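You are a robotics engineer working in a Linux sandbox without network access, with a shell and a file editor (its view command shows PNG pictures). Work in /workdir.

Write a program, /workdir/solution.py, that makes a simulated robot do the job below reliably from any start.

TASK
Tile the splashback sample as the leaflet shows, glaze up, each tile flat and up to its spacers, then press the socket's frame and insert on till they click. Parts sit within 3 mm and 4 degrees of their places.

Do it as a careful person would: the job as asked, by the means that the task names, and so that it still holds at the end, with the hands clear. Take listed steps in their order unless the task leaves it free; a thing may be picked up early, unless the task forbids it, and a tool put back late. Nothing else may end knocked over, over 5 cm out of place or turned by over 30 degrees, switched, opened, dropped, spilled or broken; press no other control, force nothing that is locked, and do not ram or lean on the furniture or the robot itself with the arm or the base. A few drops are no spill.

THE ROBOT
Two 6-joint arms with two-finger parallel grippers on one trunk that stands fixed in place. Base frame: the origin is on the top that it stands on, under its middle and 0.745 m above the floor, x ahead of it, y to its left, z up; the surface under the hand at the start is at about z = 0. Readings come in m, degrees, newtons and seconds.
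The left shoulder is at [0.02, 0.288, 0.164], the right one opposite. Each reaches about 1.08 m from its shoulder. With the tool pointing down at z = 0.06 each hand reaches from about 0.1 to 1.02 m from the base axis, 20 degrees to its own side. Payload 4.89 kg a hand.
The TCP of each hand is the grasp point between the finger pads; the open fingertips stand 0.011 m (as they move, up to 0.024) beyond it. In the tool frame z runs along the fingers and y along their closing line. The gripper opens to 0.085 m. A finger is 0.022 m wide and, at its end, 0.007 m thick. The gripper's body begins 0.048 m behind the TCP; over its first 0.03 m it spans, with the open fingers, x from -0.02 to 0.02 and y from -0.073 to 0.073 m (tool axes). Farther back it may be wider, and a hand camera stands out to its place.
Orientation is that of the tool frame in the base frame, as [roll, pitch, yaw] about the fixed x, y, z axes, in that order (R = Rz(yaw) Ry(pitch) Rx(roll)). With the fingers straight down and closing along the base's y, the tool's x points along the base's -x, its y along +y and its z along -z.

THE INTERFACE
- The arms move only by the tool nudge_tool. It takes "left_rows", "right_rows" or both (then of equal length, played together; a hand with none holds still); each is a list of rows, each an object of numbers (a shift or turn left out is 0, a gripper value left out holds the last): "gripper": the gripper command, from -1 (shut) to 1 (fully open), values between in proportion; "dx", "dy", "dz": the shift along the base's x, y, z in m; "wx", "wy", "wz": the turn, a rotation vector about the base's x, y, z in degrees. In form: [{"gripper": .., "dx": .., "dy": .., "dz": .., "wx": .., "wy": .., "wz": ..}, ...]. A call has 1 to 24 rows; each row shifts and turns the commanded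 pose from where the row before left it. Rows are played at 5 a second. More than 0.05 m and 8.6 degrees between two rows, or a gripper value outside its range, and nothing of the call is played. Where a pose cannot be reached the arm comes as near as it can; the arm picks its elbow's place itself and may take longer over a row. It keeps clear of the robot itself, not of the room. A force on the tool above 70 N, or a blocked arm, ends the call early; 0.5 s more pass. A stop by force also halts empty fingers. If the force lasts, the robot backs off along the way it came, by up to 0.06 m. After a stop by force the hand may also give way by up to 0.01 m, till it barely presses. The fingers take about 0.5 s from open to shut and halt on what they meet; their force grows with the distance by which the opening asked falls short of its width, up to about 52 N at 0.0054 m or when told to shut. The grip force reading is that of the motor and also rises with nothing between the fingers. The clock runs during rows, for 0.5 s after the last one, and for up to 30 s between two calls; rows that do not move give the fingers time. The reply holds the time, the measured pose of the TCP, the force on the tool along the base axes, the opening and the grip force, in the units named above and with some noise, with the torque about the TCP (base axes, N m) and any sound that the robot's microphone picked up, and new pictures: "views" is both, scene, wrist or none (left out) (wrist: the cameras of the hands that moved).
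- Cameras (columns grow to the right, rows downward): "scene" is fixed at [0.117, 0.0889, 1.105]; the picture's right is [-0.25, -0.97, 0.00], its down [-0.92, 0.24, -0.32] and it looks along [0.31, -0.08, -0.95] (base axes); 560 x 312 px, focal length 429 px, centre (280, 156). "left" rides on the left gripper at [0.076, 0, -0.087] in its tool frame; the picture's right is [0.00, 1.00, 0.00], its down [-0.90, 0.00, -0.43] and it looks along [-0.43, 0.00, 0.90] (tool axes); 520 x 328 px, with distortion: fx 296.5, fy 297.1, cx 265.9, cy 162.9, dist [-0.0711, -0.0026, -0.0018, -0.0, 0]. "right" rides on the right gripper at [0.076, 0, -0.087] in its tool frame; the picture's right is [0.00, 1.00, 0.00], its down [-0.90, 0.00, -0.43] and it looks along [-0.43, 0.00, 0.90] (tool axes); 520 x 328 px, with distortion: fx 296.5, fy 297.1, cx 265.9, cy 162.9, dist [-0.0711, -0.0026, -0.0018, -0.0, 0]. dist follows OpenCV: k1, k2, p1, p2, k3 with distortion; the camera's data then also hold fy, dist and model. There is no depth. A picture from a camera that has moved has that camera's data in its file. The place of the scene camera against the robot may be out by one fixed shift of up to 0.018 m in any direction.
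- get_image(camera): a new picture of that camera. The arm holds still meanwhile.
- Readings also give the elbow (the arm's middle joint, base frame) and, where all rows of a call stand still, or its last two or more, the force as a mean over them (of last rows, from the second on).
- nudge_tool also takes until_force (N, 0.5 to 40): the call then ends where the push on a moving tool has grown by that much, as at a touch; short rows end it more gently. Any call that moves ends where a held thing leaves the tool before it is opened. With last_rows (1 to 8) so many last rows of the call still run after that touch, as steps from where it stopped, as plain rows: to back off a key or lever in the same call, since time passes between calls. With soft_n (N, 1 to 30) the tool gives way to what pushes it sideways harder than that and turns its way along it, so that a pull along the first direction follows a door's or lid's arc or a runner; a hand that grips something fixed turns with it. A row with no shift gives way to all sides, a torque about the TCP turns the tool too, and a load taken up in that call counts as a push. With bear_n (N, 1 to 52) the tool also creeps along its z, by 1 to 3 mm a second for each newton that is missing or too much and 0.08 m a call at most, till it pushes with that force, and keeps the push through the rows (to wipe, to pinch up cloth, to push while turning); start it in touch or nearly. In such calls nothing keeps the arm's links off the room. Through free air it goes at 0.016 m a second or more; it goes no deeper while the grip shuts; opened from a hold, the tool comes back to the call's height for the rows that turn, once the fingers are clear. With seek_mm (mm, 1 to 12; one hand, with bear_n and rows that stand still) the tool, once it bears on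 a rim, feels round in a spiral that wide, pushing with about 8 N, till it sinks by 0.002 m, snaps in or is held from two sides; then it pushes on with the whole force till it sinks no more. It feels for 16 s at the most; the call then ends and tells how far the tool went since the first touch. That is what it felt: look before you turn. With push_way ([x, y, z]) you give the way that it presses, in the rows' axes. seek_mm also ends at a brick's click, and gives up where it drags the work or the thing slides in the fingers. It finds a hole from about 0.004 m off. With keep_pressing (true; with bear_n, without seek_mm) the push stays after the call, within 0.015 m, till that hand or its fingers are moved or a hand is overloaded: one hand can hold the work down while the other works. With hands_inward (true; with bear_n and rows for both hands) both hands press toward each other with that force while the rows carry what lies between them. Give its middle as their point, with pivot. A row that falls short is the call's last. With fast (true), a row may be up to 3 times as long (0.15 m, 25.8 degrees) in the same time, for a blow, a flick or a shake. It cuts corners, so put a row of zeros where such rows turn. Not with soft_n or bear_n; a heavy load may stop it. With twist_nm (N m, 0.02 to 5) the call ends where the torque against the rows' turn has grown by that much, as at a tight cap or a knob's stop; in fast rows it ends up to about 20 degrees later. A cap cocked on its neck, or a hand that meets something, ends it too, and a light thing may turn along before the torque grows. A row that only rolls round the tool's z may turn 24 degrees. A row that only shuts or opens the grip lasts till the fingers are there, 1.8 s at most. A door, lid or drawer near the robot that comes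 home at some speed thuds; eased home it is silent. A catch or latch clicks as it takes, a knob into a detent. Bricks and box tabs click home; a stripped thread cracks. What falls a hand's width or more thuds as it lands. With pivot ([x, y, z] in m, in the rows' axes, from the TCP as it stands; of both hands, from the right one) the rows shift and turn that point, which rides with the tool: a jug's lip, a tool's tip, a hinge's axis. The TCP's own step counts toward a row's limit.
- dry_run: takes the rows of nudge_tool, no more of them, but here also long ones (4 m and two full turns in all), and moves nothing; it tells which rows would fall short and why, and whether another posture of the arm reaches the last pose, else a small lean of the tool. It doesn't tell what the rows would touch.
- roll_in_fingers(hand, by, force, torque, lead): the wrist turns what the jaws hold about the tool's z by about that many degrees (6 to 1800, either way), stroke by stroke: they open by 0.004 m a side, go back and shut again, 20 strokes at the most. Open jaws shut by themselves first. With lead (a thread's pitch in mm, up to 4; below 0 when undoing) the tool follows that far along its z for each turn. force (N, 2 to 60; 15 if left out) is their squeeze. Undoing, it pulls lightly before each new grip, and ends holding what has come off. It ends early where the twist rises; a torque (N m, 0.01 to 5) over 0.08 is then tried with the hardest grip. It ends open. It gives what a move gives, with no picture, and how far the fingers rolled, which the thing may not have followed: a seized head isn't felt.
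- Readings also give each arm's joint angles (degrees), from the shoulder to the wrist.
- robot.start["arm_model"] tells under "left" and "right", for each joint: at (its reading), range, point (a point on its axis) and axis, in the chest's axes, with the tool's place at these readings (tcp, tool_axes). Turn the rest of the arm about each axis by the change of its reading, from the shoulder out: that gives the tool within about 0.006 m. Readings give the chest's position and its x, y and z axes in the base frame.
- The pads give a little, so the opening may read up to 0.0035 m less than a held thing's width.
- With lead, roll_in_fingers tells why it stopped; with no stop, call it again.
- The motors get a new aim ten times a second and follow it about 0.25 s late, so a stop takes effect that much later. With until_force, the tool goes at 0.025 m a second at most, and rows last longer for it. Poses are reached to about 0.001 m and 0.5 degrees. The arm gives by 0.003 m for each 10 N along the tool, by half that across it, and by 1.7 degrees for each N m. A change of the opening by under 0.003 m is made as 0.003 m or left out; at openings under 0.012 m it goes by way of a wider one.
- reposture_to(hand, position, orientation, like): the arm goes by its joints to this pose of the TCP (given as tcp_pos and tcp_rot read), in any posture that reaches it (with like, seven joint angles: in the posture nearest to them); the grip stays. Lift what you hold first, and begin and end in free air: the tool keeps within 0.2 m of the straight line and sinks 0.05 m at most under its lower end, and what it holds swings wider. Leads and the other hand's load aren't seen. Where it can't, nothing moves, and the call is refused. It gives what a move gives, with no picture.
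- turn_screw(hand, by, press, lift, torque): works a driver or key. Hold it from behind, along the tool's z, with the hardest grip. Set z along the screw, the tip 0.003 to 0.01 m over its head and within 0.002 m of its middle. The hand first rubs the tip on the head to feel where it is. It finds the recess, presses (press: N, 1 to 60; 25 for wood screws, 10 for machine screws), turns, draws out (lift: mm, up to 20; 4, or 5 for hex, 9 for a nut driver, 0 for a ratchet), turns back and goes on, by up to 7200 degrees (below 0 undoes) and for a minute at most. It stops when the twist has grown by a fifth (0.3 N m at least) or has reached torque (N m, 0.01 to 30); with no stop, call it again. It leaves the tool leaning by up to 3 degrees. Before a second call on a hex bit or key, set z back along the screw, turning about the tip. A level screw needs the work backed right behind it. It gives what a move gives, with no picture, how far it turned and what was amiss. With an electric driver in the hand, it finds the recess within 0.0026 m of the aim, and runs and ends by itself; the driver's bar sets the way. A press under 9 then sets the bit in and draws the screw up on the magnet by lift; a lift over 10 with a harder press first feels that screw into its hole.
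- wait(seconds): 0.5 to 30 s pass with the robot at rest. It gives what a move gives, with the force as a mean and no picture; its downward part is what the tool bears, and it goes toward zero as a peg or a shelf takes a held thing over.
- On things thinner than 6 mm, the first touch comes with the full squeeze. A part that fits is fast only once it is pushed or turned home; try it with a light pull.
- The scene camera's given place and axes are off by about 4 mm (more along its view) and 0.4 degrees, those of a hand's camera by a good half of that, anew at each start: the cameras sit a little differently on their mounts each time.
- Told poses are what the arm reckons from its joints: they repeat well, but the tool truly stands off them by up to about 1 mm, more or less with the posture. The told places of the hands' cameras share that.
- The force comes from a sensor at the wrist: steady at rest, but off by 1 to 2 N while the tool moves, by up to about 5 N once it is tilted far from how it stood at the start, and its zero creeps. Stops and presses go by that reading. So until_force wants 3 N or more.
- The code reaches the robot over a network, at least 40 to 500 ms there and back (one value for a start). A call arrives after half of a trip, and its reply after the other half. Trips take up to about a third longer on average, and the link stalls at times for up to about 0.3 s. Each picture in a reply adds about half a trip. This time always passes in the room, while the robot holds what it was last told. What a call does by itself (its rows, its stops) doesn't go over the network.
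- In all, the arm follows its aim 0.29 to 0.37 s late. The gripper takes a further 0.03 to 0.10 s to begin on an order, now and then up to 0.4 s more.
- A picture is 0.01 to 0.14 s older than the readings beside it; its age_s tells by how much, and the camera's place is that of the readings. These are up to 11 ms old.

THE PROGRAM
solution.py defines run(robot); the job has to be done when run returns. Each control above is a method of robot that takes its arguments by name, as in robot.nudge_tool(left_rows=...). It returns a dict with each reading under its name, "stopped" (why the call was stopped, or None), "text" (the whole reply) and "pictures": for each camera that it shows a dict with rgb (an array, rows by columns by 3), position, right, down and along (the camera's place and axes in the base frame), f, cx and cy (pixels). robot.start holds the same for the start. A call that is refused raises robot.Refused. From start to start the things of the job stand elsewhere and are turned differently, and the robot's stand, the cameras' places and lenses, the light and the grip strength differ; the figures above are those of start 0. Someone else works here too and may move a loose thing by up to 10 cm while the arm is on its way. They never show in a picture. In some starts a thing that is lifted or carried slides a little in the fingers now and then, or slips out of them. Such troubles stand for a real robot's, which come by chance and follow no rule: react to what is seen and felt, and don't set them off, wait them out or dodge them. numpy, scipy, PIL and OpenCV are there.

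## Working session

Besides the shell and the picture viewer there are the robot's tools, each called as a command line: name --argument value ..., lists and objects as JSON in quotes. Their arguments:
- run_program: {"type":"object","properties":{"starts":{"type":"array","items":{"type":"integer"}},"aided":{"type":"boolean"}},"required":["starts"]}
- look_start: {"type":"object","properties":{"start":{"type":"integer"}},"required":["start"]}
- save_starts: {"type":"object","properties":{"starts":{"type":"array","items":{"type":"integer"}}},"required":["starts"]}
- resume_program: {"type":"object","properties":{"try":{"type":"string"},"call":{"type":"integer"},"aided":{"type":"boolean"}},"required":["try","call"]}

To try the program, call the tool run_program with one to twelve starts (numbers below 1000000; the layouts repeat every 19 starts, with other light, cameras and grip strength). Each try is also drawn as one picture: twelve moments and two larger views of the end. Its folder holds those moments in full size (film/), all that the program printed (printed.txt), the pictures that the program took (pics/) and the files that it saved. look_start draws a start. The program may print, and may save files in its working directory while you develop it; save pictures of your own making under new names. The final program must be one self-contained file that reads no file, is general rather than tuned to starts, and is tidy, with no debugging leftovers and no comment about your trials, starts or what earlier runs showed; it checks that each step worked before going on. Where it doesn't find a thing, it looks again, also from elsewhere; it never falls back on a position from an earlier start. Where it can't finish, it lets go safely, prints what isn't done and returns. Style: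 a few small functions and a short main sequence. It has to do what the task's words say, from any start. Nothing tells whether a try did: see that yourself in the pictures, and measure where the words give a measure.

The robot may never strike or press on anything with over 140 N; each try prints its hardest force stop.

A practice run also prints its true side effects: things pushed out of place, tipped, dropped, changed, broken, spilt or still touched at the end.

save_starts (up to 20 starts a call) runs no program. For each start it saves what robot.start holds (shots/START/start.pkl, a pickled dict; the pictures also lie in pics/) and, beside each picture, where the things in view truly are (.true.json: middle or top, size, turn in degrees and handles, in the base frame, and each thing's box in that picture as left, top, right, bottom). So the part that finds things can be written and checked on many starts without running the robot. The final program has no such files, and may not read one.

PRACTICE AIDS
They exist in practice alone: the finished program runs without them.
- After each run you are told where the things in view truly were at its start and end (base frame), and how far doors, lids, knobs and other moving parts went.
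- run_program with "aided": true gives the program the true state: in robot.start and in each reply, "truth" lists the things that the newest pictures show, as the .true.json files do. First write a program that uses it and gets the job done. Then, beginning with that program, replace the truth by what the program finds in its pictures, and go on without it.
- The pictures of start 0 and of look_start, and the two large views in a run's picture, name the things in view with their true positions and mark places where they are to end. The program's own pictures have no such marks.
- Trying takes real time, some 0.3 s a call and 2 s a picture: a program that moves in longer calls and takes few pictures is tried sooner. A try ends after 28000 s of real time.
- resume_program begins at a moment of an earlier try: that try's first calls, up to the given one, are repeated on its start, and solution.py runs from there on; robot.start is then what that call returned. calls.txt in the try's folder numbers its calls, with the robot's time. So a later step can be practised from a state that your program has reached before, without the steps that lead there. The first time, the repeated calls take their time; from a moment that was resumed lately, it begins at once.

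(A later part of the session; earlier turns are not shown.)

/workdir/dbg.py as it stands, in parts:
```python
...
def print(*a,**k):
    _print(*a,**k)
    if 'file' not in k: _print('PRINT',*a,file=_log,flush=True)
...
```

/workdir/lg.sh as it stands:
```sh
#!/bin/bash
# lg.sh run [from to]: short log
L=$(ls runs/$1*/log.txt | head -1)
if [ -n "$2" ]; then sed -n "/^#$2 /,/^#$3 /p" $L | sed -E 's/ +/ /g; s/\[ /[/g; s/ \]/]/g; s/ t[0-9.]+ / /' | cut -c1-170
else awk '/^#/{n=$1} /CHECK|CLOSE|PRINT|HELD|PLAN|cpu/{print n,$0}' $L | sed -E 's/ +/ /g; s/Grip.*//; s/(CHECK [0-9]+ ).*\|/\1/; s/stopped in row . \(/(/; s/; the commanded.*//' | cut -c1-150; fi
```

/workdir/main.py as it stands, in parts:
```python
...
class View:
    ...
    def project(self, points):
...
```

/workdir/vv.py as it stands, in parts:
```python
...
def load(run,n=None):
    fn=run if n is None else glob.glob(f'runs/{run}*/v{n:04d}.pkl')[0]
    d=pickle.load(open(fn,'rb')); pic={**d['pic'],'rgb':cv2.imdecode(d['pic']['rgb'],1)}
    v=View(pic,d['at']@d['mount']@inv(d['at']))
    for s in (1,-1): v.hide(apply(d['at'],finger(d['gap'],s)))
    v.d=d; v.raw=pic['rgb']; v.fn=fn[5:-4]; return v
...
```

run_program --starts '[40,42,44,46,49,51,52,55]' --aided true

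```text
start 40: the program ran to its end; ended at 758 s after 347 calls; force stops 0; side effects: none; picture: runs/018_start40/film.png
truly, at the start (base frame, m): sample wall block middle [0.395, -0.034, 0.04], turned -87.0 degrees; left corner cut tile middle [0.428, 0.272, 0.02], turned -87.0 degrees; right corner cut tile middle [0.456, -0.337, 0.02], turned -87.0 degrees; whole tile middle [0.343, 0.269, 0.02], turned -87.0 degrees; notched tile middle [0.371, -0.341, 0.02], turned -87.0 degrees; half tile middle [0.256, 0.32, 0.02], turned -87.0 degrees; half tile middle [0.261, 0.21, 0.02], turned -87.0 degrees; half tile middle [0.283, -0.29, 0.02], turned -87.0 degrees; half tile middle [0.288, -0.4, 0.02], turned -87.0 degrees; socket frame middle [0.144, 0.223, 0.01], turned 63.0 degrees; socket insert middle [0.223, 0.124, 0.024], turned -178.0 degrees; splashback leaflet middle [0.643, -0.04, 0.133], turned -90.0 degrees; tiling kit board middle [0.352, -0.036, 0.016], turned -87.0 degrees
truly, at the end (base frame, m): sample wall block middle [0.395, -0.034, 0.04], turned -87.0 degrees; left corner cut tile middle [0.392, 0.042, 0.06], turned -87.0 degrees; right corner cut tile middle [0.399, -0.111, 0.06], turned -87.0 degrees; whole tile middle [0.343, 0.269, 0.02], turned -87.0 degrees; notched tile middle [0.322, -0.28, 0.023], turned -85.0 degrees; half tile middle [0.256, 0.32, 0.02], turned -87.0 degrees; half tile middle [0.261, 0.21, 0.02], turned -87.0 degrees; half tile middle [0.283, -0.29, 0.02], turned -88.0 degrees; half tile middle [0.288, -0.4, 0.02], turned -87.0 degrees; socket frame middle [0.144, 0.223, 0.01], turned 63.0 degrees; socket insert middle [0.223, 0.124, 0.024], turned -178.0 degrees; tiling kit board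 middle [0.352, -0.036, 0.016], turned -87.0 degrees; splashback leaflet middle [0.643, -0.04, 0.133], turned -90.0 degrees
notched tile: stopped in row 4 (right hand): the held thing left the tool; the commanded pose is now the measured one
notched tile: it is not to be seen
notched tile: it is not to be seen
notched tile: it is not to be seen
notched tile: it is not to be seen
notched tile: it is not to be seen
notched tile: it is not to be seen
notched tile: it is not to be seen
notched tile: it is not to be seen
notched tile: it is not to be seen
Stopped: gave up on the notched tile
Not done: notched tile, whole tile, back left half tile, front left half tile, back right half tile, front right half tile, socket frame, socket insert

start 42: the program ran to its end; ended at 858 s after 468 calls; force stops 0; side effects: none; picture: runs/018_start42/film.png
truly, at the start (base frame, m): sample wall block middle [0.428, 0.06, 0.04], turned -90.0 degrees; left corner cut tile middle [0.475, 0.365, 0.02], turned -90.0 degrees; right corner cut tile middle [0.475, -0.245, 0.02], turned -90.0 degrees; whole tile middle [0.39, 0.365, 0.02], turned -90.0 degrees; notched tile middle [0.39, -0.245, 0.02], turned -90.0 degrees; half tile middle [0.305, 0.42, 0.02], turned -90.0 degrees; half tile middle [0.305, 0.31, 0.02], turned -90.0 degrees; half tile middle [0.305, -0.19, 0.02], turned -90.0 degrees; half tile middle [0.305, -0.3, 0.02], turned -90.0 degrees; socket frame middle [0.168, 0.293, 0.005], turned -64.0 degrees; socket insert middle [0.25, -0.084, 0.024], turned -140.0 degrees; splashback leaflet middle [0.643, 0.06, 0.133], turned -90.0 degrees; tiling kit board middle [0.385, 0.06, 0.016], turned -90.0 degrees
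truly, at the end (base frame, m): sample wall block middle [0.428, 0.06, 0.04], turned -90.0 degrees; left corner cut tile middle [0.428, 0.137, 0.06], turned -90.0 degrees; right corner cut tile middle [0.428, -0.017, 0.06], turned -90.0 degrees; whole tile middle [0.481, 0.06, 0.06], turned -90.0 degrees; notched tile middle [0.374, 0.059, 0.06], turned -89.0 degrees; half tile middle [0.376, 0.175, 0.06], turned -90.0 degrees; half tile middle [0.481, 0.175, 0.06], turned -90.0 degrees; half tile middle [0.481, -0.055, 0.06], turned -90.0 degrees; half tile middle [0.376, -0.055, 0.06], turned -90.0 degrees; socket frame middle [0.404, 0.06, 0.069], turned -90.0 degrees; socket insert middle [0.404, 0.06, 0.063], turned -90.0 degrees; tiling kit board middle [0.385, 0.06, 0.016], turned -90.0 degrees; splashback leaflet middle [0.643, 0.06, 0.133], turned -90.0 degrees
notched tile: stopped in row 4 (right hand): the held thing left the tool; the commanded pose is now the measured one
The sample is tiled and the socket is on.

start 44: the program ran to its end; ended at 831 s after 467 calls; force stops 0; side effects: none; picture: runs/018_start44/film.png
truly, at the start (base frame, m): sample wall block middle [0.403, -0.048, 0.04], turned -91.0 degrees; left corner cut tile middle [0.455, 0.256, 0.02], turned -91.0 degrees; right corner cut tile middle [0.445, -0.353, 0.02], turned -91.0 degrees; whole tile middle [0.37, 0.258, 0.02], turned -91.0 degrees; notched tile middle [0.36, -0.352, 0.02], turned -91.0 degrees; half tile middle [0.286, 0.314, 0.02], turned -91.0 degrees; half tile middle [0.284, 0.204, 0.02], turned -91.0 degrees; half tile middle [0.276, -0.296, 0.02], turned -91.0 degrees; half tile middle [0.274, -0.406, 0.02], turned -91.0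 degrees; socket frame middle [0.19, 0.279, 0.012], turned 158.0 degrees; splashback leaflet middle [0.64, -0.038, 0.133], turned -90.0 degrees; tiling kit board middle [0.36, -0.047, 0.016], turned -91.0 degrees
truly, at the end (base frame, m): sample wall block middle [0.403, -0.048, 0.04], turned -91.0 degrees; left corner cut tile middle [0.404, 0.028, 0.06], turned -91.0 degrees; right corner cut tile middle [0.402, -0.124, 0.06], turned -91.0 degrees; whole tile middle [0.455, -0.049, 0.06], turned -91.0 degrees; notched tile middle [0.35, -0.048, 0.06], turned -91.0 degrees; half tile middle [0.352, 0.067, 0.06], turned -91.0 degrees; half tile middle [0.457, 0.066, 0.06], turned -91.0 degrees; half tile middle [0.453, -0.164, 0.06], turned -91.0 degrees; half tile middle [0.349, -0.162, 0.06], turned -91.0 degrees; socket frame middle [0.378, -0.047, 0.069], turned 89.0 degrees; socket insert middle [0.378, -0.047, 0.063], turned -91.0 degrees; tiling kit board middle [0.36, -0.047, 0.016], turned -91.0 degrees; splashback leaflet middle [0.64, -0.038, 0.133], turned -90.0 degrees
Not done: notched tile

start 46: the program ran to its end; ended at 905 s after 451 calls; force stops 0; side effects: none; picture: runs/018_start46/film.png
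truly, at the start (base frame, m): sample wall block middle [0.378, 0.01, 0.04], turned -90.0 degrees; left corner cut tile middle [0.425, 0.315, 0.02], turned -90.0 degrees; right corner cut tile middle [0.425, -0.295, 0.02], turned -90.0 degrees; whole tile middle [0.34, 0.315, 0.02], turned -90.0 degrees; notched tile middle [0.34, -0.295, 0.02], turned -90.0 degrees; half tile middle [0.255, 0.37, 0.02], turned -90.0 degrees; half tile middle [0.255, 0.26, 0.02], turned -90.0 degrees; half tile middle [0.255, -0.24, 0.02], turned -90.0 degrees; half tile middle [0.255, -0.35, 0.02], turned -90.0 degrees; socket frame middle [0.1, 0.176, 0.005], turned 79.0 degrees; socket insert middle [0.154, -0.077, 0.019], turned 97.0 degrees; splashback leaflet middle [0.6, -0.02, 0.133], turned -90.0 degrees; tiling kit board middle [0.335, 0.01, 0.016], turned -90.0 degrees
truly, at the end (base frame, m): sample wall block middle [0.378, 0.01, 0.04], turned -90.0 degrees; left corner cut tile middle [0.378, 0.087, 0.06], turned -90.0 degrees; right corner cut tile middle [0.379, -0.066, 0.06], turned -90.0 degrees; whole tile middle [0.431, 0.01, 0.06], turned -90.0 degrees; notched tile middle [0.325, 0.009, 0.06], turned -90.0 degrees; half tile middle [0.326, 0.124, 0.06], turned -90.0 degrees; half tile middle [0.43, 0.126, 0.06], turned -90.0 degrees; half tile middle [0.431, -0.104, 0.06], turned -90.0 degrees; half tile middle [0.326, -0.104, 0.06], turned -90.0 degrees; socket frame middle [0.354, 0.01, 0.069], turned -180.0 degrees; socket insert middle [0.354, 0.01, 0.063], turned 90.0 degrees; tiling kit board middle [0.335, 0.01, 0.016], turned -90.0 degrees; splashback leaflet middle [0.6, -0.02, 0.133], turned -90.0 degrees
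The sample is tiled and the socket is on.

start 49: the program ran to its end; ended at 966 s after 506 calls; force stops 0; side effects: none; picture: runs/018_start49/film.png
truly, at the start (base frame, m): sample wall block middle [0.378, 0.01, 0.04], turned -90.0 degrees; left corner cut tile middle [0.425, 0.315, 0.02], turned -90.0 degrees; right corner cut tile middle [0.425, -0.295, 0.02], turned -90.0 degrees; whole tile middle [0.34, 0.315, 0.02], turned -90.0 degrees; notched tile middle [0.34, -0.295, 0.02], turned -90.0 degrees; half tile middle [0.255, 0.37, 0.02], turned -90.0 degrees; half tile middle [0.255, 0.26, 0.02], turned -90.0 degrees; half tile middle [0.255, -0.24, 0.02], turned -90.0 degrees; half tile middle [0.255, -0.35, 0.02], turned -90.0 degrees; socket frame middle [0.156, 0.143, 0.011], turned -131.0 degrees; socket insert middle [0.175, -0.104, 0.023], turned -115.0 degrees; splashback leaflet middle [0.607, 0.037, 0.133], turned -91.0 degrees; tiling kit board middle [0.335, 0.01, 0.016], turned -90.0 degrees
truly, at the end (base frame, m): sample wall block middle [0.378, 0.01, 0.04], turned -90.0 degrees; left corner cut tile middle [0.378, 0.086, 0.06], turned -90.0 degrees; right corner cut tile middle [0.379, -0.066, 0.06], turned -90.0 degrees; whole tile middle [0.431, 0.01, 0.06], turned -90.0 degrees; notched tile middle [0.326, 0.009, 0.06], turned -90.0 degrees; half tile middle [0.326, 0.124, 0.06], turned -90.0 degrees; half tile middle [0.431, -0.105, 0.06], turned -90.0 degrees; half tile middle [0.326, -0.105, 0.06], turned -90.0 degrees; socket frame middle [0.354, 0.01, 0.069], turned 180.0 degrees; socket insert middle [0.354, 0.01, 0.063], turned -90.0 degrees; tiling kit board middle [0.335, 0.01, 0.016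], turned -90.0 degrees; splashback leaflet middle [0.607, 0.037, 0.133], turned -91.0 degrees
front right half tile: it is not to be seen
front right half tile: it is not to be seen
The sample is tiled and the socket is on.

start 51: the program ran to its end; ended at 1164 s after 509 calls; force stops 0; side effects: none; picture: runs/018_start51/film.png
truly, at the start (base frame, m): sample wall block middle [0.428, 0.11, 0.04], turned -90.0 degrees; left corner cut tile middle [0.475, 0.415, 0.02], turned -90.0 degrees; right corner cut tile middle [0.475, -0.195, 0.02], turned -90.0 degrees; whole tile middle [0.39, 0.415, 0.02], turned -90.0 degrees; notched tile middle [0.39, -0.195, 0.02], turned -90.0 degrees; half tile middle [0.305, 0.47, 0.02], turned -90.0 degrees; half tile middle [0.305, 0.36, 0.02], turned -90.0 degrees; half tile middle [0.305, -0.14, 0.02], turned -90.0 degrees; half tile middle [0.305, -0.25, 0.02], turned -90.0 degrees; socket frame middle [0.222, 0.163, 0.013], turned 87.0 degrees; socket insert middle [0.181, -0.055, 0.015], turned 54.0 degrees; splashback leaflet middle [0.647, 0.141, 0.133], turned -90.0 degrees; tiling kit board middle [0.385, 0.11, 0.016], turned -90.0 degrees
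truly, at the end (base frame, m): sample wall block middle [0.428, 0.11, 0.04], turned -90.0 degrees; left corner cut tile middle [0.429, 0.186, 0.06], turned -90.0 degrees; right corner cut tile middle [0.428, 0.034, 0.06], turned -90.0 degrees; whole tile middle [0.481, 0.11, 0.06], turned -90.0 degrees; notched tile middle [0.376, 0.111, 0.06], turned -90.0 degrees; half tile middle [0.376, -0.003, 0.06], turned -90.0 degrees; half tile middle [0.481, 0.225, 0.06], turned -90.0 degrees; half tile middle [0.376, 0.226, 0.06], turned -90.0 degrees; half tile middle [0.48, -0.004, 0.06], turned -89.0 degrees; socket frame middle [0.404, 0.11, 0.069], turned 180.0 degrees; socket insert middle [0.404, 0.11, 0.063], turned 90.0 degrees; tiling kit board middle [0.385, 0.11, 0.016], turned -90.0 degrees; splashback leaflet middle [0.647, 0.141, 0.133], turned -90.0 degrees
notched tile: stopped in row 4 (right hand): the held thing left the tool; the commanded pose is now the measured one
socket frame: it is no longer where it was seen
The sample is tiled and the socket is on.

start 52: the program ran to its end; ended at 852 s after 442 calls; force stops 0; side effects: none; picture: runs/018_start52/film.png
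truly, at the start (base frame, m): sample wall block middle [0.413, 0.049, 0.04], turned -92.0 degrees; left corner cut tile middle [0.468, 0.353, 0.02], turned -92.0 degrees; right corner cut tile middle [0.452, -0.257, 0.02], turned -92.0 degrees; whole tile middle [0.383, 0.355, 0.02], turned -92.0 degrees; notched tile middle [0.367, -0.255, 0.02], turned -92.0 degrees; half tile middle [0.299, 0.412, 0.02], turned -92.0 degrees; half tile middle [0.296, 0.302, 0.02], turned -92.0 degrees; half tile middle [0.283, -0.197, 0.02], turned -92.0 degrees; half tile middle [0.28, -0.307, 0.02], turned -92.0 degrees; socket frame middle [0.175, 0.247, 0.01], turned 126.0 degrees; socket insert middle [0.248, -0.073, 0.024], turned -169.0 degrees; splashback leaflet middle [0.649, 0.058, 0.133], turned -91.0 degrees; tiling kit board middle [0.37, 0.05, 0.016], turned -92.0 degrees
truly, at the end (base frame, m): sample wall block middle [0.413, 0.049, 0.04], turned -92.0 degrees; left corner cut tile middle [0.415, 0.126, 0.06], turned -92.0 degrees; right corner cut tile middle [0.411, -0.027, 0.06], turned -92.0 degrees; whole tile middle [0.465, 0.047, 0.06], turned -92.0 degrees; notched tile middle [0.36, 0.05, 0.06], turned -91.0 degrees; half tile middle [0.364, 0.166, 0.06], turned -92.0 degrees; half tile middle [0.468, 0.162, 0.06], turned -92.0 degrees; half tile middle [0.462, -0.068, 0.06], turned -92.0 degrees; half tile middle [0.358, -0.063, 0.06], turned -92.0 degrees; socket frame middle [0.389, 0.05, 0.069], turned 178.0 degrees; socket insert middle [0.389, 0.05, 0.063], turned -92.0 degrees; tiling kit board middle [0.37, 0.05, 0.016], turned -92.0 degrees; splashback leaflet middle [0.649, 0.058, 0.133], turned -91.0 degrees
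The sample is tiled and the socket is on.

start 55: the program ran to its end; ended at 1182 s after 647 calls; force stops 0; side effects: none; picture: runs/018_start55/film.png
truly, at the start (base frame, m): sample wall block middle [0.428, 0.11, 0.04], turned -90.0 degrees; left corner cut tile middle [0.475, 0.415, 0.02], turned -90.0 degrees; right corner cut tile middle [0.475, -0.195, 0.02], turned -90.0 degrees; whole tile middle [0.39, 0.415, 0.02], turned -90.0 degrees; notched tile middle [0.39, -0.195, 0.02], turned -90.0 degrees; half tile middle [0.305, 0.47, 0.02], turned -90.0 degrees; half tile middle [0.305, 0.36, 0.02], turned -90.0 degrees; half tile middle [0.305, -0.14, 0.02], turned -90.0 degrees; half tile middle [0.305, -0.25, 0.02], turned -90.0 degrees; socket frame middle [0.117, 0.005, 0.005], turned -100.0 degrees; socket insert middle [0.25, 0.182, 0.024], turned -29.0 degrees; splashback leaflet middle [0.653, 0.085, 0.133], turned -90.0 degrees
truly, at the end (base frame, m): sample wall block middle [0.428, 0.11, 0.04], turned -90.0 degrees; left corner cut tile middle [0.428, 0.186, 0.06], turned -90.0 degrees; right corner cut tile middle [0.428, 0.034, 0.06], turned -90.0 degrees; whole tile middle [0.48, 0.109, 0.06], turned -90.0 degrees; notched tile middle [0.376, 0.109, 0.06], turned -90.0 degrees; half tile middle [0.376, 0.224, 0.06], turned -90.0 degrees; half tile middle [0.48, 0.224, 0.06], turned -90.0 degrees; half tile middle [0.481, -0.005, 0.06], turned -90.0 degrees; half tile middle [0.376, -0.005, 0.06], turned -90.0 degrees; socket frame middle [0.117, 0.005, 0.005], turned -100.0 degrees; socket insert middle [0.25, 0.182, 0.024], turned -29.0 degrees; tiling kit board middle [0.385, 0.11, 0.016], turned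 -90.0 degrees; splashback leaflet middle [0.653, 0.085, 0.133], turned -90.0 degrees
front right half tile: it is no longer where it was seen
socket frame: it is not to be seen
socket frame: it is not to be seen
socket frame: it is not to be seen
socket frame: it is not to be seen
socket frame: it is not to be seen
socket frame: it is not to be seen
socket frame: it is not to be seen
socket frame: it is not to be seen
socket frame: it is not to be seen
socket frame: it is not to be seen
Stopped: gave up on the socket frame
Not done: socket frame, socket insert
```

```bash
cd /workdir && ./lg.sh 018_start40 | head -20; grep -n "get_image" runs/018_start40/log.txt | sed -n 22,60p | awk '{printf "%s %s; ",$1,$3}' | sed 's/[0-9]*://g'; echo; grep -E "TRUE notched|TRUE half" runs/018_start40/log.txt | tail; ./lg.sh 018_start55 | tail -32 | head -14; grep -E "^#(39|4[0-4]). get_image|LOOSE" runs/018_start55/log.txt | head -40
```

```text
#39 CHECK 0 0: unseen
#40 PLAN left ('left corner cut tile', 0, 0) 0.4 14.7 59 at 429.3 271.8 23.9 / 0.0 0.0 2.7
#57 HELD LEFT_CUT -0.3 76.6 35.6 / -0.1 -0.1 -0.5 slid -0.4 0.2 0.3 / -0.0 0.0 -0.3
#76 CHECK 0 0: 0.2 0.2 -0.1 / -0.1 0.0 0.0
#85 CHECK 1  1: unseen
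#86 PLAN right ('right corner cut tile', 0, 0) 0.5 15.2 59 at 456.3 -337.1 24.8 / 0.0 -0.0 2.7
#99 HELD RIGHT_CUT -0.4 -75.9 35.4 / 0.1 0.1 -0.0 slid -0.2 -0.1 -0.1 / 0.0 0.0 0.0
#118 CHECK 1  1: 0.5 -0.2 -0.1 / 0.0 0.0 0.0
#119 PLAN right ('notched tile', 0, 0) 0.5 19.0 33 at 371.4 -340.6 25.4 / -0.0 0.0 2.7
#131 PRINT notched tile: (right hand): the held thing left the tool
#138 CHECK 2  2: unseen
#154 PRINT notched tile: it is not to be seen
#161 CHECK 2  2: unseen
#177 PRINT notched tile: it is not to be seen
#184 CHECK 2  2: unseen
#200 PRINT notched tile: it is not to be seen
#207 CHECK 2  2: unseen
#223 PRINT notched tile: it is not to be seen
#230 CHECK 2  2: unseen
#246 PRINT notched tile: it is not to be seen
#92 look<pick; #99 look<see_held; #116 look<inspect; #118 look<inspect; #121 look<approach<pick; #125 look<pick; #136 look<inspect; #138 look<inspect; #142 look<survey; #145 look<survey; #148 look<survey; #151 look<survey; #154 look<survey; #159 look<inspect; #161 look<inspect; #165 look<survey; #168 look<survey; #171 look<survey; #174 look<survey; #177 look<survey; #182 look<inspect; #184 look<inspect; #188 look<survey; #191 look<survey; #194 look<survey; #197 look<survey; #200 look<survey; #205 look<inspect; #207 look<inspect; #211 look<survey; #214 look<survey; #217 look<survey; #220 look<survey; #223 look<survey; #228 look<inspect; #230 look<inspect; #234 look<survey; #237 look<survey; #240 look<survey; 
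   TRUE notched tile (0.371, -0.341, 0.02) -87.0 0
   TRUE half tile (0.256, 0.32, 0.02) -87.0 0
   TRUE half tile (0.261, 0.21, 0.02) -87.0 0
   TRUE half tile (0.283, -0.29, 0.02) -87.0 0
   TRUE half tile (0.288, -0.4, 0.02) -87.0 0
   TRUE notched tile (0.322, -0.28, 0.023) -85.0 159
   TRUE half tile (0.283, -0.29, 0.02) -88.0 0
#404 PRINT socket frame: it is not to be seen
#411 CHECK 8  8: unseen
#428 PLAN right ('socket frame', 0, 0) 1.1 11.8 85.3 at 117.5 3.4 9.6 / -0.0 0.0 -9.7
#430 PRINT socket frame: it is not to be seen
#437 CHECK 8  8: unseen
#454 PLAN right ('socket frame', 0, 0) 1.1 11.0 85.3 at 116.3 3.7 9.2 / -0.0 0.0 -9.7
#456 PRINT socket frame: it is not to be seen
#463 CHECK 8  8: unseen
#480 PLAN right ('socket frame', 0, 0) 1.1 13.7 85.3 at 115.7 4.8 10.6 / -0.0 0.0 -9.6
#482 PRINT socket frame: it is not to be seen
#489 CHECK 8  8: unseen
#506 PLAN right ('socket frame', 0, 0) 1.1 11.2 85.3 at 117.2 3.8 9.4 / -0.0 0.0 -9.7
#508 PRINT socket frame: it is not to be seen
#515 CHECK 8  8: unseen
  LOOSE WHOLE 0.87 390.2 415.9 23.0 / 0.0 0.0 -0.2
  LOOSE NOTCHED 0.87 390.8 -194.2 23.0 / 0.0 0.0 -0.1
  LOOSE INSERT 0.86 251.2 182.7 38.8 / 0.0 0.0 60.5
  LOOSE HALF 0.86 305.7 -249.1 23.0 / 0.0 0.0 -0.3
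  LOOSE HALF 0.86 304.7 360.8 21.3 / 0.0 0.0 -0.2
  LOOSE HALF 0.86 305.3 470.9 24.8 / -0.0 0.0 -0.1
  LOOSE HALF 0.86 305.6 -138.6 21.6 / 0.0 -0.0 -0.2
  LOOSE LEFT_CUT 0.86 475.3 415.7 23.6 / -0.0 0.0 -0.1
  LOOSE RIGHT_CUT 0.86 475.9 -194.4 23.5 / 0.0 -0.0 -0.1
  LOOSE FRAME 0.84 117.3 6.8 8.2 / -0.0 -0.0 -9.8
  LOOSE INSERT 0.87 251.6 180.8 41.9 / -0.0 -0.0 60.7
  LOOSE HALF 0.87 305.1 -251.3 25.8 / -0.0 -0.0 -179.9
  LOOSE FRAME 0.84 117.4 3.5 9.9 / -0.0 0.0 -9.7
#399 get_image look<inspect
#401 get_image look<inspect
#404 get_image look<approach<pick
#409 get_image look<inspect
#411 get_image look<inspect
#415 get_image look<survey
#418 get_image look<survey
#421 get_image look<survey
#424 get_image look<survey
#427 get_image look<survey
  LOOSE INSERT 0.87 251.2 180.7 41.7 / -0.0 -0.0 60.7
  LOOSE FRAME 0.84 117.5 3.4 9.6 / -0.0 0.0 -9.7
#430 get_image look<approach<pick
#435 get_image look<inspect
#437 get_image look<inspect
#441 get_image look<survey
#444 get_image look<survey
#447 get_image look<survey
  LOOSE INSERT 0.87 250.0 180.0 41.0 / 0.0 0.0 60.9
  LOOSE FRAME 0.84 116.3 3.7 9.2 / -0.0 0.0 -9.7
  LOOSE INSERT 0.87 250.4 182.2 42.3 / -0.0 -0.0 60.7
  LOOSE FRAME 0.82 115.7 4.8 10.6 / -0.0 0.0 -9.6
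  LOOSE INSERT 0.86 249.6 180.4 37.1 / -0.0 -0.0 60.8
  LOOSE FRAME 0.84 117.2 3.8 9.4 / -0.0 0.0 -9.7
  LOOSE INSERT 0.87 250.0 180.0 40.8 / 0.0 0.0 60.9
  LOOSE FRAME 0.84 116.3 3.6 9.3 / -0.0 0.0 -9.7
  LOOSE INSERT 0.87 250.6 182.3 43.1 / 0.0 -0.0 60.8
```

```bash
cd /workdir && ./lg.sh 018_start40 125 136; for r in 018_start42 018_start51 017_start0 017_start28; do n=$(./lg.sh $r | grep -m1 -E "left the tool|slipped" | sed -E 's/^#([0-9]+).*/\1/'); echo == $r $n; ./lg.sh $r $((n-3)) $((n+6)) | grep -vE "see |inspect"; done
```

```text
#125 get_image look<pick
 see pick<install NOTCHED 0.93 at 371.1 -340.2 24.1 / 0.1 0.0 2.4
#126 go<settle<pick r2 [357.7 -340.8 58.6] [180. 0. -87.7] F [-0.3 -0.6 0.5] g 33.3 0.0 
#127 feel<pick r9 {'until_force': 5} [358.5 -340.9 42.6] [180. 0. -87.7] F [0.5 -0.4 0.4] g 33.3 0.1 
#128 jaws<pick r2 [358.4 -340.9 42.6] [180. 0. -87.7] F [0.4 -0.5 0.3] g 24.1 51.1 
#129 pick r4 [357.9 -340.8 57.6] [180. 0. -87.7] F [0.4 -0.2 -1.] g 24.1 51.0 
#130 go<pick r4 [358.6 -341.3 105.] [-180. 0. -87.2] F [0.2 -0.2 -0.6] g 24.1 50.7 
#131 go<lay r9 [340.4 -216. 105.1] [179.9 -0.1 -87.2] F [0.1 -0.6 0.1] g 16.5 0.1 STOP row 4 (right hand): the held thing left the tool; the commanded pose is now the mea
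PRINT notched tile: stopped in row 4 (right hand): the held thing left the tool; the commanded pose is now the measured one
#132 jaws<let_go r2 [340.4 -216. 105.1] [-180. 0. -87.2] F [0.4 -0.4 -0.1] g 21.3 0.0 
#133 rise<let_go r6 [340.1 -216.1 220.8] [-180. 0. -87.2] F [-0.1 -0.1 -0.4] g 21.3 0.1 
#134 go<inspect r5 [382.1 -83.9 259.3] [-179.9 -10. -87.3] F [0. -0.8 0.6] g 21.3 0.1 
#135 jaws<inspect r2 [382. -83.9 259.3] [-179.9 -9.9 -87.3] F [-0.1 -0.9 0.6] g 85.1 0.1 
#136 get_image look<inspect
== 018_start42 125
#122 feel<pick r9 {'until_force': 5} [377.2 -244.2 41.9] [180. -0.2 -90.4] F [0.4 0.6 0.5] g 33.1 0.0 
#123 jaws<pick r2 [377.1 -244.2 41.8] [179.9 -0.2 -90.4] F [0.3 0.4 0.3] g 24.0 42.4 
#124 pick r4 [376.8 -244.7 56.8] [179.9 -0.2 -90.4] F [0. 0.8 -1.1] g 24.0 42.6 
#125 go<pick r4 [376.8 -244.4 105.9] [-179.7 0.4 -89.9] F [0.2 0.3 -0.9] g 15.1 0.0 STOP row 4 (right hand): the held thing left the tool; the commanded pose is now the m
PRINT notched tile: stopped in row 4 (right hand): the held thing left the tool; the commanded pose is now the measured one
#126 jaws<let_go r2 [376.8 -244.4 105.7] [-179.8 0.4 -89.9] F [0.3 0.3 -1.1] g 19.9 0.1 
#127 rise<let_go r6 [376.9 -244.8 220.3] [-179.7 0.4 -89.9] F [0.8 0.3 -1.8] g 19.9 0.1 
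 TRUE notched tile (0.411, -0.246, 0.019) -92.0 12
== 018_start51 132
#129 feel<pick r9 {'until_force': 5} [377.2 -195.1 42.2] [-179.9 0. -90.1] F [0.3 -0.4 0.1] g 32.9 0.2 
#130 jaws<pick r2 [377.1 -195.2 42.2] [-179.9 0. -90.1] F [0.4 -0.3 -0.2] g 24.0 47.2 
#131 pick r4 [377.6 -195.2 57.5] [-179.9 0. -90.1] F [-0.4 0.5 -1.3] g 24.0 47.2 
#132 go<pick r4 [377.2 -194.3 105.8] [-179.9 0. -90.1] F [-0.8 0.2 -1.] g 16.1 0.1 STOP row 4 (right hand): the held thing left the tool; the commanded pose is now the me
PRINT notched tile: stopped in row 4 (right hand): the held thing left the tool; the commanded pose is now the measured one
#133 jaws<let_go r2 [377.2 -194.3 105.7] [-179.9 0. -90.1] F [-0.9 0.4 -0.7] g 20.8 0.0 
#134 rise<let_go r6 [376.9 -194.4 219.9] [-179.8 0. -90.1] F [-0.4 0.5 0.3] g 20.8 0.1 
 TRUE notched tile (0.386, -0.194, 0.02) -93.0 0
== 017_start0 190
#187 settle<lower<lay l2 [494. 58.9 104.1] [-179.9 -0.3 90.] F [0.5 0.3 -0.9] g 50.0 50.5 
#188 settle<lower<lay l2 [494. 59. 104.9] [-180. -0.3 90.] F [0.2 0. -0.9] g 50.0 51.0 
#189 settle<lower<lay l2 [493.9 59.1 105.3] [-179.8 0.2 90.] F [-0.2 0.1 -0.9] g 50.0 50.6 
#190 feel<lower<lay l24 {'until_force': 4} [494.5 58. 87.7] [-179.1 0.2 90.] F [0.5 0.7 0.6] g 41.6 0.0 STOP row 20 (left hand): the held thing left the tool; the command
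PRINT whole tile: it slipped out of the fingers
#191 jaws<let_go l2 [494.5 57.8 87.9] [-179.2 0.2 90.] F [0.5 0.7 1.] g 46.8 0.0 
#192 rise<let_go l7 [494.6 58.1 220.3] [-179.4 0.3 90.] F [0.1 0.8 -0.2] g 46.8 0.1 
 TRUE whole tile (0.495, 0.059, 0.06) -90.0 0
== 017_start28 258
#255 jaws<pick r2 [306.1 420.3 39.4] [180. 0. -90.1] F [0.6 -0.1 -0.3] g 50.0 39.1 
#256 pick r4 [306. 420.5 53.8] [180. 0. -90.1] F [0. 0.5 -1.7] g 50.0 39.2 
#257 go<pick r4 [305.2 420. 105.6] [180. 0. -90.1] F [-0.6 0.3 -1.9] g 50.0 39.3 
#258 go<lay r8 [347.9 236.2 106.4] [180. 0.1 -90.1] F [-0.5 0.6 -0.1] g 41.2 0.0 STOP row 6 (right hand): the held thing left the tool; the commanded pose is now the meas
PRINT front left half tile: stopped in row 6 (right hand): the held thing left the tool; the commanded pose is now the measured one
#259 jaws<let_go r2 [348. 236. 106.1] [180. 0. -90.1] F [-0.9 0.6 -0.2] g 46.0 0.1 
#260 rise<let_go r6 [347.7 235.6 220.2] [180. 0.1 -90.1] F [-0.7 0.2 -0.7] g 46.0 0.1 
 TRUE half tile (0.331, 0.288, 0.018) -94.0 11
```

```bash
cd /workdir && python3 vv.py 2 1.5 018_start40:125,142 018_start55:404,430
```

```text
(no output)
```

View /workdir/v/a.png

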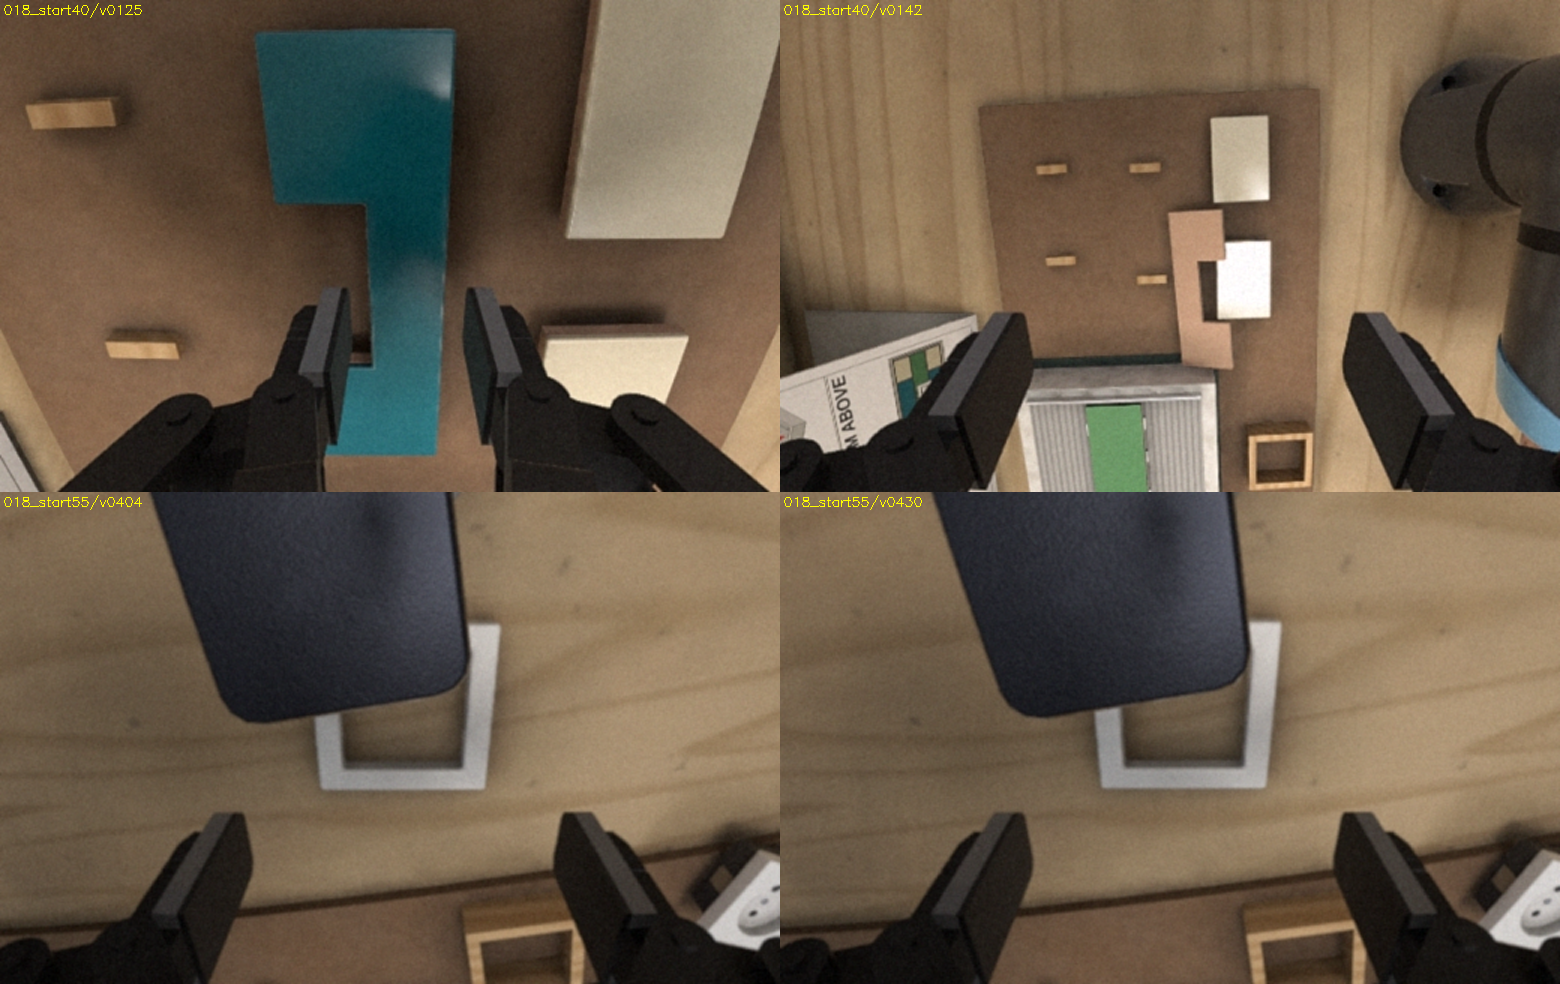

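```bash
cd /workdir && ./lg.sh 018_start55 401 409; python3 vv.py 2 1.3 018_start55:418,421,470,473; ls runs/018_start55/film
```

```text
#401 get_image look<inspect
 see see_wall WALL 1.00 at 428.1 110.0 55.3 / -0.0 0.0 0.1
 CHECK 7 0: 0.3 0.8 -0.2 / -0.1 0.1 -0.3 | 1: 0.3 0.2 0.0 / -0.2 -0.0 0.2 | 2: 1.2 -0.7 0.3 / 0.6 -0.0 -0.3 | 3: -0.4 -1.1 -0.1 / 0.7 0.6 -0.0 | 4: -0.4 -0.1 -0.2 / -0.1 
 TARGET 117.4 3.5 9.9 / -0.0 0.0 -9.7
#402 dry r every row is in reach
 PLAN right ('socket frame', 0, 0) 1.1 12.4 85.3 at 117.4 3.5 9.9 / -0.0 0.0 -9.7
#403 go<approach<pick r16 [116.6 4.2 107.6] [179.9 0.3 170.3] F [0.3 -0.3 0.5] g 85.1 0.1 
#404 get_image look<approach<pick
PRINT socket frame: it is not to be seen
#405 jaws<let_go r2 [116.6 4.2 107.7] [179.9 0.3 170.4] F [0.1 -0.4 0.6] g 85.1 0.1 
#406 rise<let_go r6 [116.4 3.7 220.5] [179.8 0.3 170.3] F [0.2 -0.8 -0.6] g 85.1 0.1 
#407 go<inspect r14 [413.5 60.3 259.8] [180. -10.2 -89.9] F [0.4 -1.3 0.9] g 85.1 0.1 
#408 jaws<inspect r2 [413.4 60.3 260.] [180. -10.2 -89.9] F [0.6 -1.1 0.8] g 85.1 0.0 
#409 get_image look<inspect
00_0s.png
01_39s.png
02_97s.png
03_145s.png
04_206s.png
05_284s.png
06_359s.png
07_502s.png
08_701s.png
09_870s.png
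10_1016s.png
11_1182s.png
```

View /workdir/v/a.png

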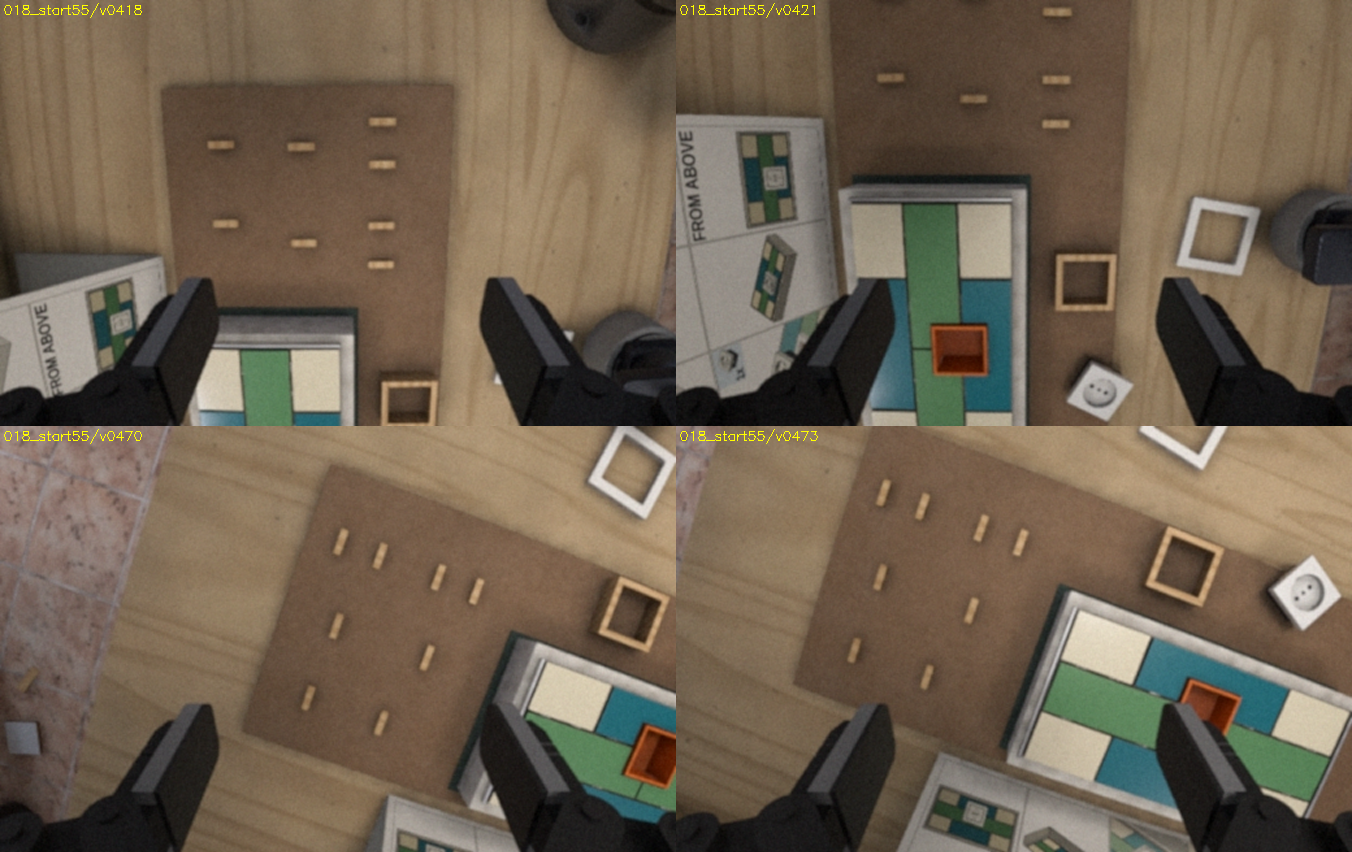

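View /workdir/runs/018_start55/film.png

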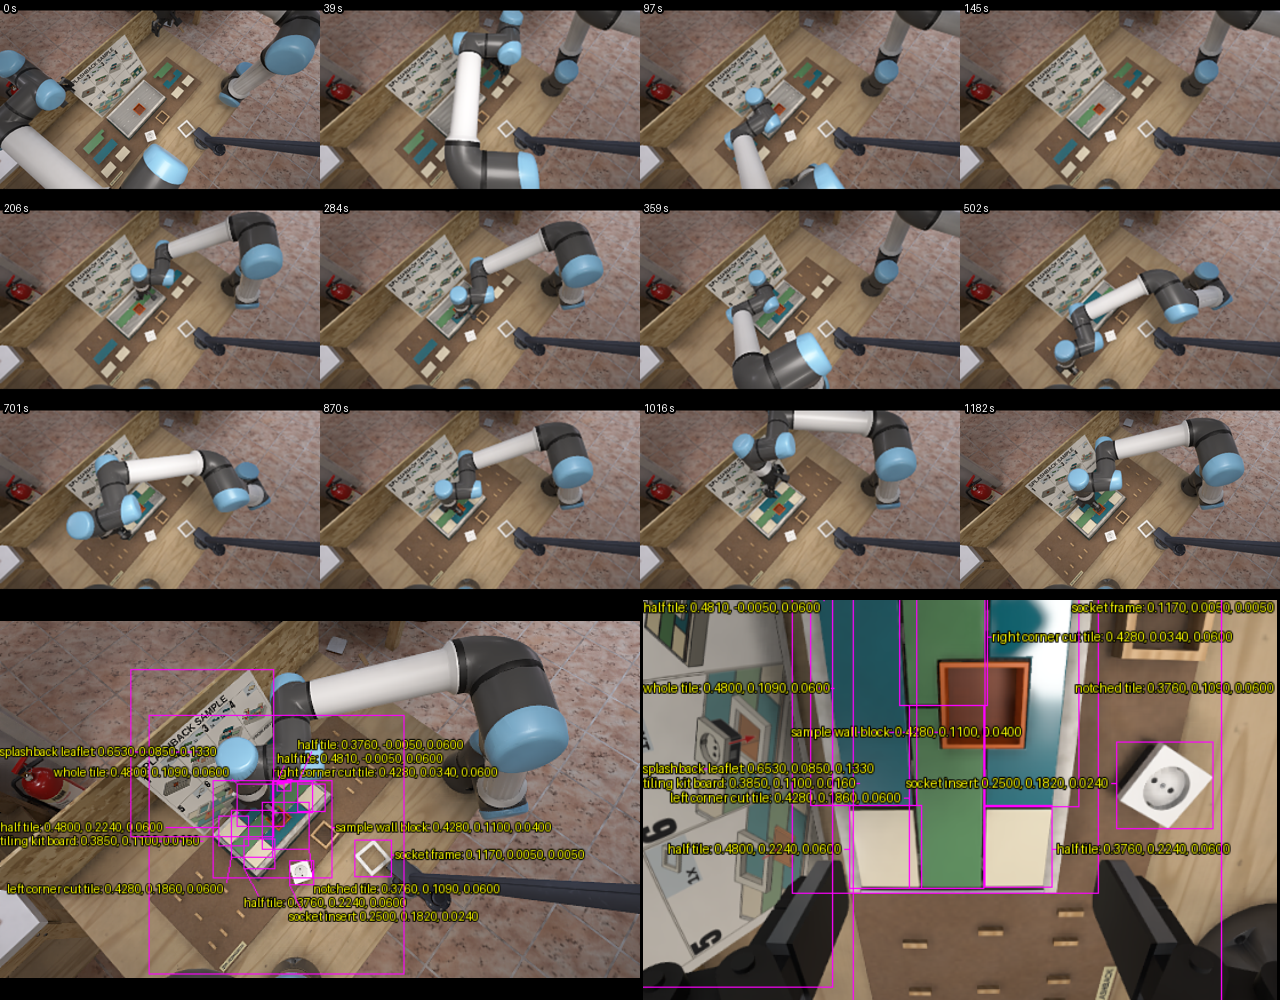

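```bash
cd /workdir && cat > tri.py <<'EOF'
from vv import *
from scipy.optimize import least_squares
def tri(*obs):
    r=least_squares(lambda p: np.concatenate([v.project(p)-np.array(u) for v,u in obs]),[50,0,100]); return r.x,r.fun
a,b=load('018_start55',404),load('018_start55',421)
print(tri((a,(235/1.5,(728-492)/1.5)),(b,((1314-676)/1.3,283/1.3))))
print(tri((a,(472/1.5,(684-492)/1.5)),(b,((1312-676)/1.3,217/1.3))))
print(tri((a,(472/1.5,(684-492)/1.5)),(b,((1314-676)/1.3,283/1.3))))
print(tri((a,(235/1.5,(728-492)/1.5)),(b,((1312-676)/1.3,217/1.3))))
r=least_squares(lambda p: b.project([*p,5])-np.array(((1270-676)/1.3,230/1.3)),[50,0]); print(r.x)
EOF
python3 tri.py; grep -h -A3 "TARGET" runs/018_start44/log.txt | grep PLAN | tail -3; grep CLOSE runs/018_start44/log.txt;  grep "CHECK [789]" runs/018_start44/log.txt | cut -c1-200; ./lg.sh 018_start49 | tail -22; grep "TRUE half" runs/018_start49/log.txt
```

```text
(array([ 67.8, -15.6, 122.9]), array([  7.7,   1.8,  18.6, -27.4]))
(array([77. , 23.3, 88.5]), array([-14.1,  -2.1, -12.6,  46.2]))
(array([ 71.9,  26.1, 106.6]), array([-0.7, -0.1, -0.6,  2.7]))
(array([ 77.6, -31.5,  94.7]), array([-1.6, -0.4, -3. ,  4.2]))
[52.6 -3.3]
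  PLAN right ('notched tile', 0, 0) 0.4 19.4 33 at 359.3 -352.5 22.9 / -0.5 1.6 -0.7
  PLAN left ('back left half tile', 0, 0) 0.5 14.8 59 at 283.0 202.2 22.7 / -0.0 0.0 -1.0
  PLAN left ('front right half tile', 0, 0) 0.5 15.2 59 at 273.4 -406.8 23.6 / -0.0 -0.0 -0.9
  CLOSE notched tile 0.4 -0.9 0.6 / -0.0 0.0 0.3
  CLOSE notched tile 0.4 -2.6 0.5 / 0.1 0.0 0.3
  CHECK 7 0: -0.1 -0.6 -0.1 / 0.1 0.0 -0.0 | 1: 0.2 -1.3 -0.0 / -0.1 -0.0 0.4 | 2: 0.5 -2.0 -0.0 / 0.1 -0.0 0.0 | 3: -0.1 -0.2 -0.0 / -0.8 0.5 0.1 | 4: -0.4 -0.1 -0.4 / -0.0 0.1 -0.1 | 5: 0.6 -1.0 -0.
  CHECK 8 0: -0.0 0.2 -0.2 / -0.0 0.0 -0.1 | 1: 0.2 0.0 -0.1 / -0.1 0.0 0.3 | 2: 0.7 -0.4 -0.0 / 0.1 -0.0 0.4 | 3: 0.1 0.1 -0.2 / 0.4 0.6 0.4 | 4: -0.4 1.0 -0.3 / -0.4 0.2 -0.1 | 5: 0.7 0.1 -0.2 / -0.
  CHECK 8 0: 0.0 0.3 -0.2 / -0.0 0.0 -0.1 | 1: 0.2 0.0 -0.1 / -0.1 0.0 0.3 | 2: 0.7 -0.5 0.1 / 0.2 -0.1 0.3 | 3: 0.1 -0.1 -0.1 / 0.7 0.6 0.5 | 4: -0.5 0.6 -0.2 / -0.2 0.2 -0.1 | 5: 0.7 0.0 -0.3 / -0.5
  CHECK 9 0: -0.1 -0.7 -0.1 / 0.1 0.0 -0.1 | 1: 0.2 -1.2 -0.0 / -0.0 -0.1 0.4 | 2: 0.6 -2.2 -0.1 / 0.2 0.0 -0.1 | 3: -0.1 0.1 0.1 / -0.9 0.5 -0.0 | 4: -0.3 -0.1 -0.3 / 0.0 0.2 -0.1 | 5: 0.7 -1.0 -0.5 
  CHECK 9 0: -0.0 -0.6 0.0 / 0.2 -0.0 -0.1 | 1: 0.2 -1.2 0.0 / -0.1 -0.0 0.4 | 2: 0.5 -2.3 -0.1 / 0.2 0.1 -0.0 | 3: 0.0 -0.7 -0.1 / -0.6 0.5 0.2 | 4: -0.4 0.1 -0.3 / -0.0 0.0 -0.1 | 5: 0.6 -1.0 -0.6 /
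#284 HELD HALF -66.6 114.6 34.4 / -0.2 0.1 0.1 slid -0.3 0.1 0.1 / 0.0 0.0 0.3
#303 CHECK 5  5: 0.6 1.2 -0.2 / 0.1 -0.1 0.2
#304 PLAN right ('back right half tile', 0, 0) 0.4 15.3 59 at 254.5 -238.9 24.5 / -0.0 -0.0 0.0
#319 HELD HALF 66.1 -115.3 36.1 / 0.1 0.1 0.0 slid -0.1 -1.0 1.1 / 0.0 0.0 -0.1
#338 CHECK 6  6: -0.6 -0.0 -0.2 / 0.0 0.2 -0.1
#338 PRINT front right half tile: it is not to be seen
#345 CHECK 7  7: unseen
#362 PLAN right ('front right half tile', 0, 0) 0.6 60.9 59 at 193.0 121.9 92.1 / 23.5 3.2 -45.1
#364 PRINT front right half tile: it is not to be seen
#371 CHECK 7  7: unseen
#396 CHECK 7  7: unseen
#397 PLAN left ('front right half tile', 0, 0) 0.4 14.5 59 at 255.5 -349.3 23.8 / -0.0 -0.0 -179.9
#411 HELD HALF -66.9 -114.1 34.7 / -0.1 0.0 179.9 slid 0.4 -0.3 0.1 / 0.0 -0.0 -0.0
#430 CHECK 7  7: 0.6 -0.5 -0.2 / 0.2 -0.1 0.5
#431 PLAN left ('socket frame', 0, 0) 0.6 11.0 85.3 at 155.7 143.8 16.0 / 2.3 -5.8 -40.7
#446 HELD FRAME -24.3 1.2 46.8 / 0.0 -0.0 -89.4 slid -0.5 -0.2 0.5 / 0.0 -0.0 0.3
#466 CHECK 8  8: 0.1 0.4 0.1 / -0.0 0.1 -0.3
#467 PLAN left ('socket insert', 0, 0) 0.8 25.0 65 at 170.2 -103.1 36.2 / 3.7 -17.2 -25.3
#482 HELD INSERT -24.7 0.2 57.3 / -0.2 0.2 0.3 slid -0.2 0.2 -0.2 / -0.0 0.0 0.2
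#504 CHECK 9  9: 0.0 0.4 -0.3 / 0.2 -0.1 -0.0
#506 PRINT The sample is tiled and the socket is on.
#506 cpu 110.24115678800001
   TRUE half tile (0.255, 0.37, 0.02) -90.0 0
   TRUE half tile (0.255, 0.26, 0.02) -90.0 0
   TRUE half tile (0.255, -0.24, 0.02) -90.0 0
   TRUE half tile (0.255, -0.35, 0.02) -90.0 0
   TRUE half tile (0.443, 0.124, 0.086) -90.0 0
   TRUE half tile (0.43, 0.124, 0.06) -90.0 0
   TRUE half tile (0.311, 0.124, 0.085) -90.0 0
   TRUE half tile (0.326, 0.125, 0.06) -90.0 0
   TRUE half tile (0.444, -0.105, 0.087) -90.0 0
   TRUE half tile (0.43, -0.104, 0.06) -90.0 0
   TRUE half tile (0.311, -0.104, 0.086) -90.0 0
   TRUE half tile (0.326, -0.104, 0.06) -90.0 0
   TRUE half tile (0.326, 0.124, 0.06) -90.0 0
   TRUE half tile (0.43, -0.105, 0.06) -90.0 0
   TRUE half tile (0.326, -0.105, 0.06) -90.0 0
   TRUE half tile (0.431, 0.124, 0.06) -90.0 0
   TRUE half tile (0.431, -0.105, 0.06) -90.0 0
```

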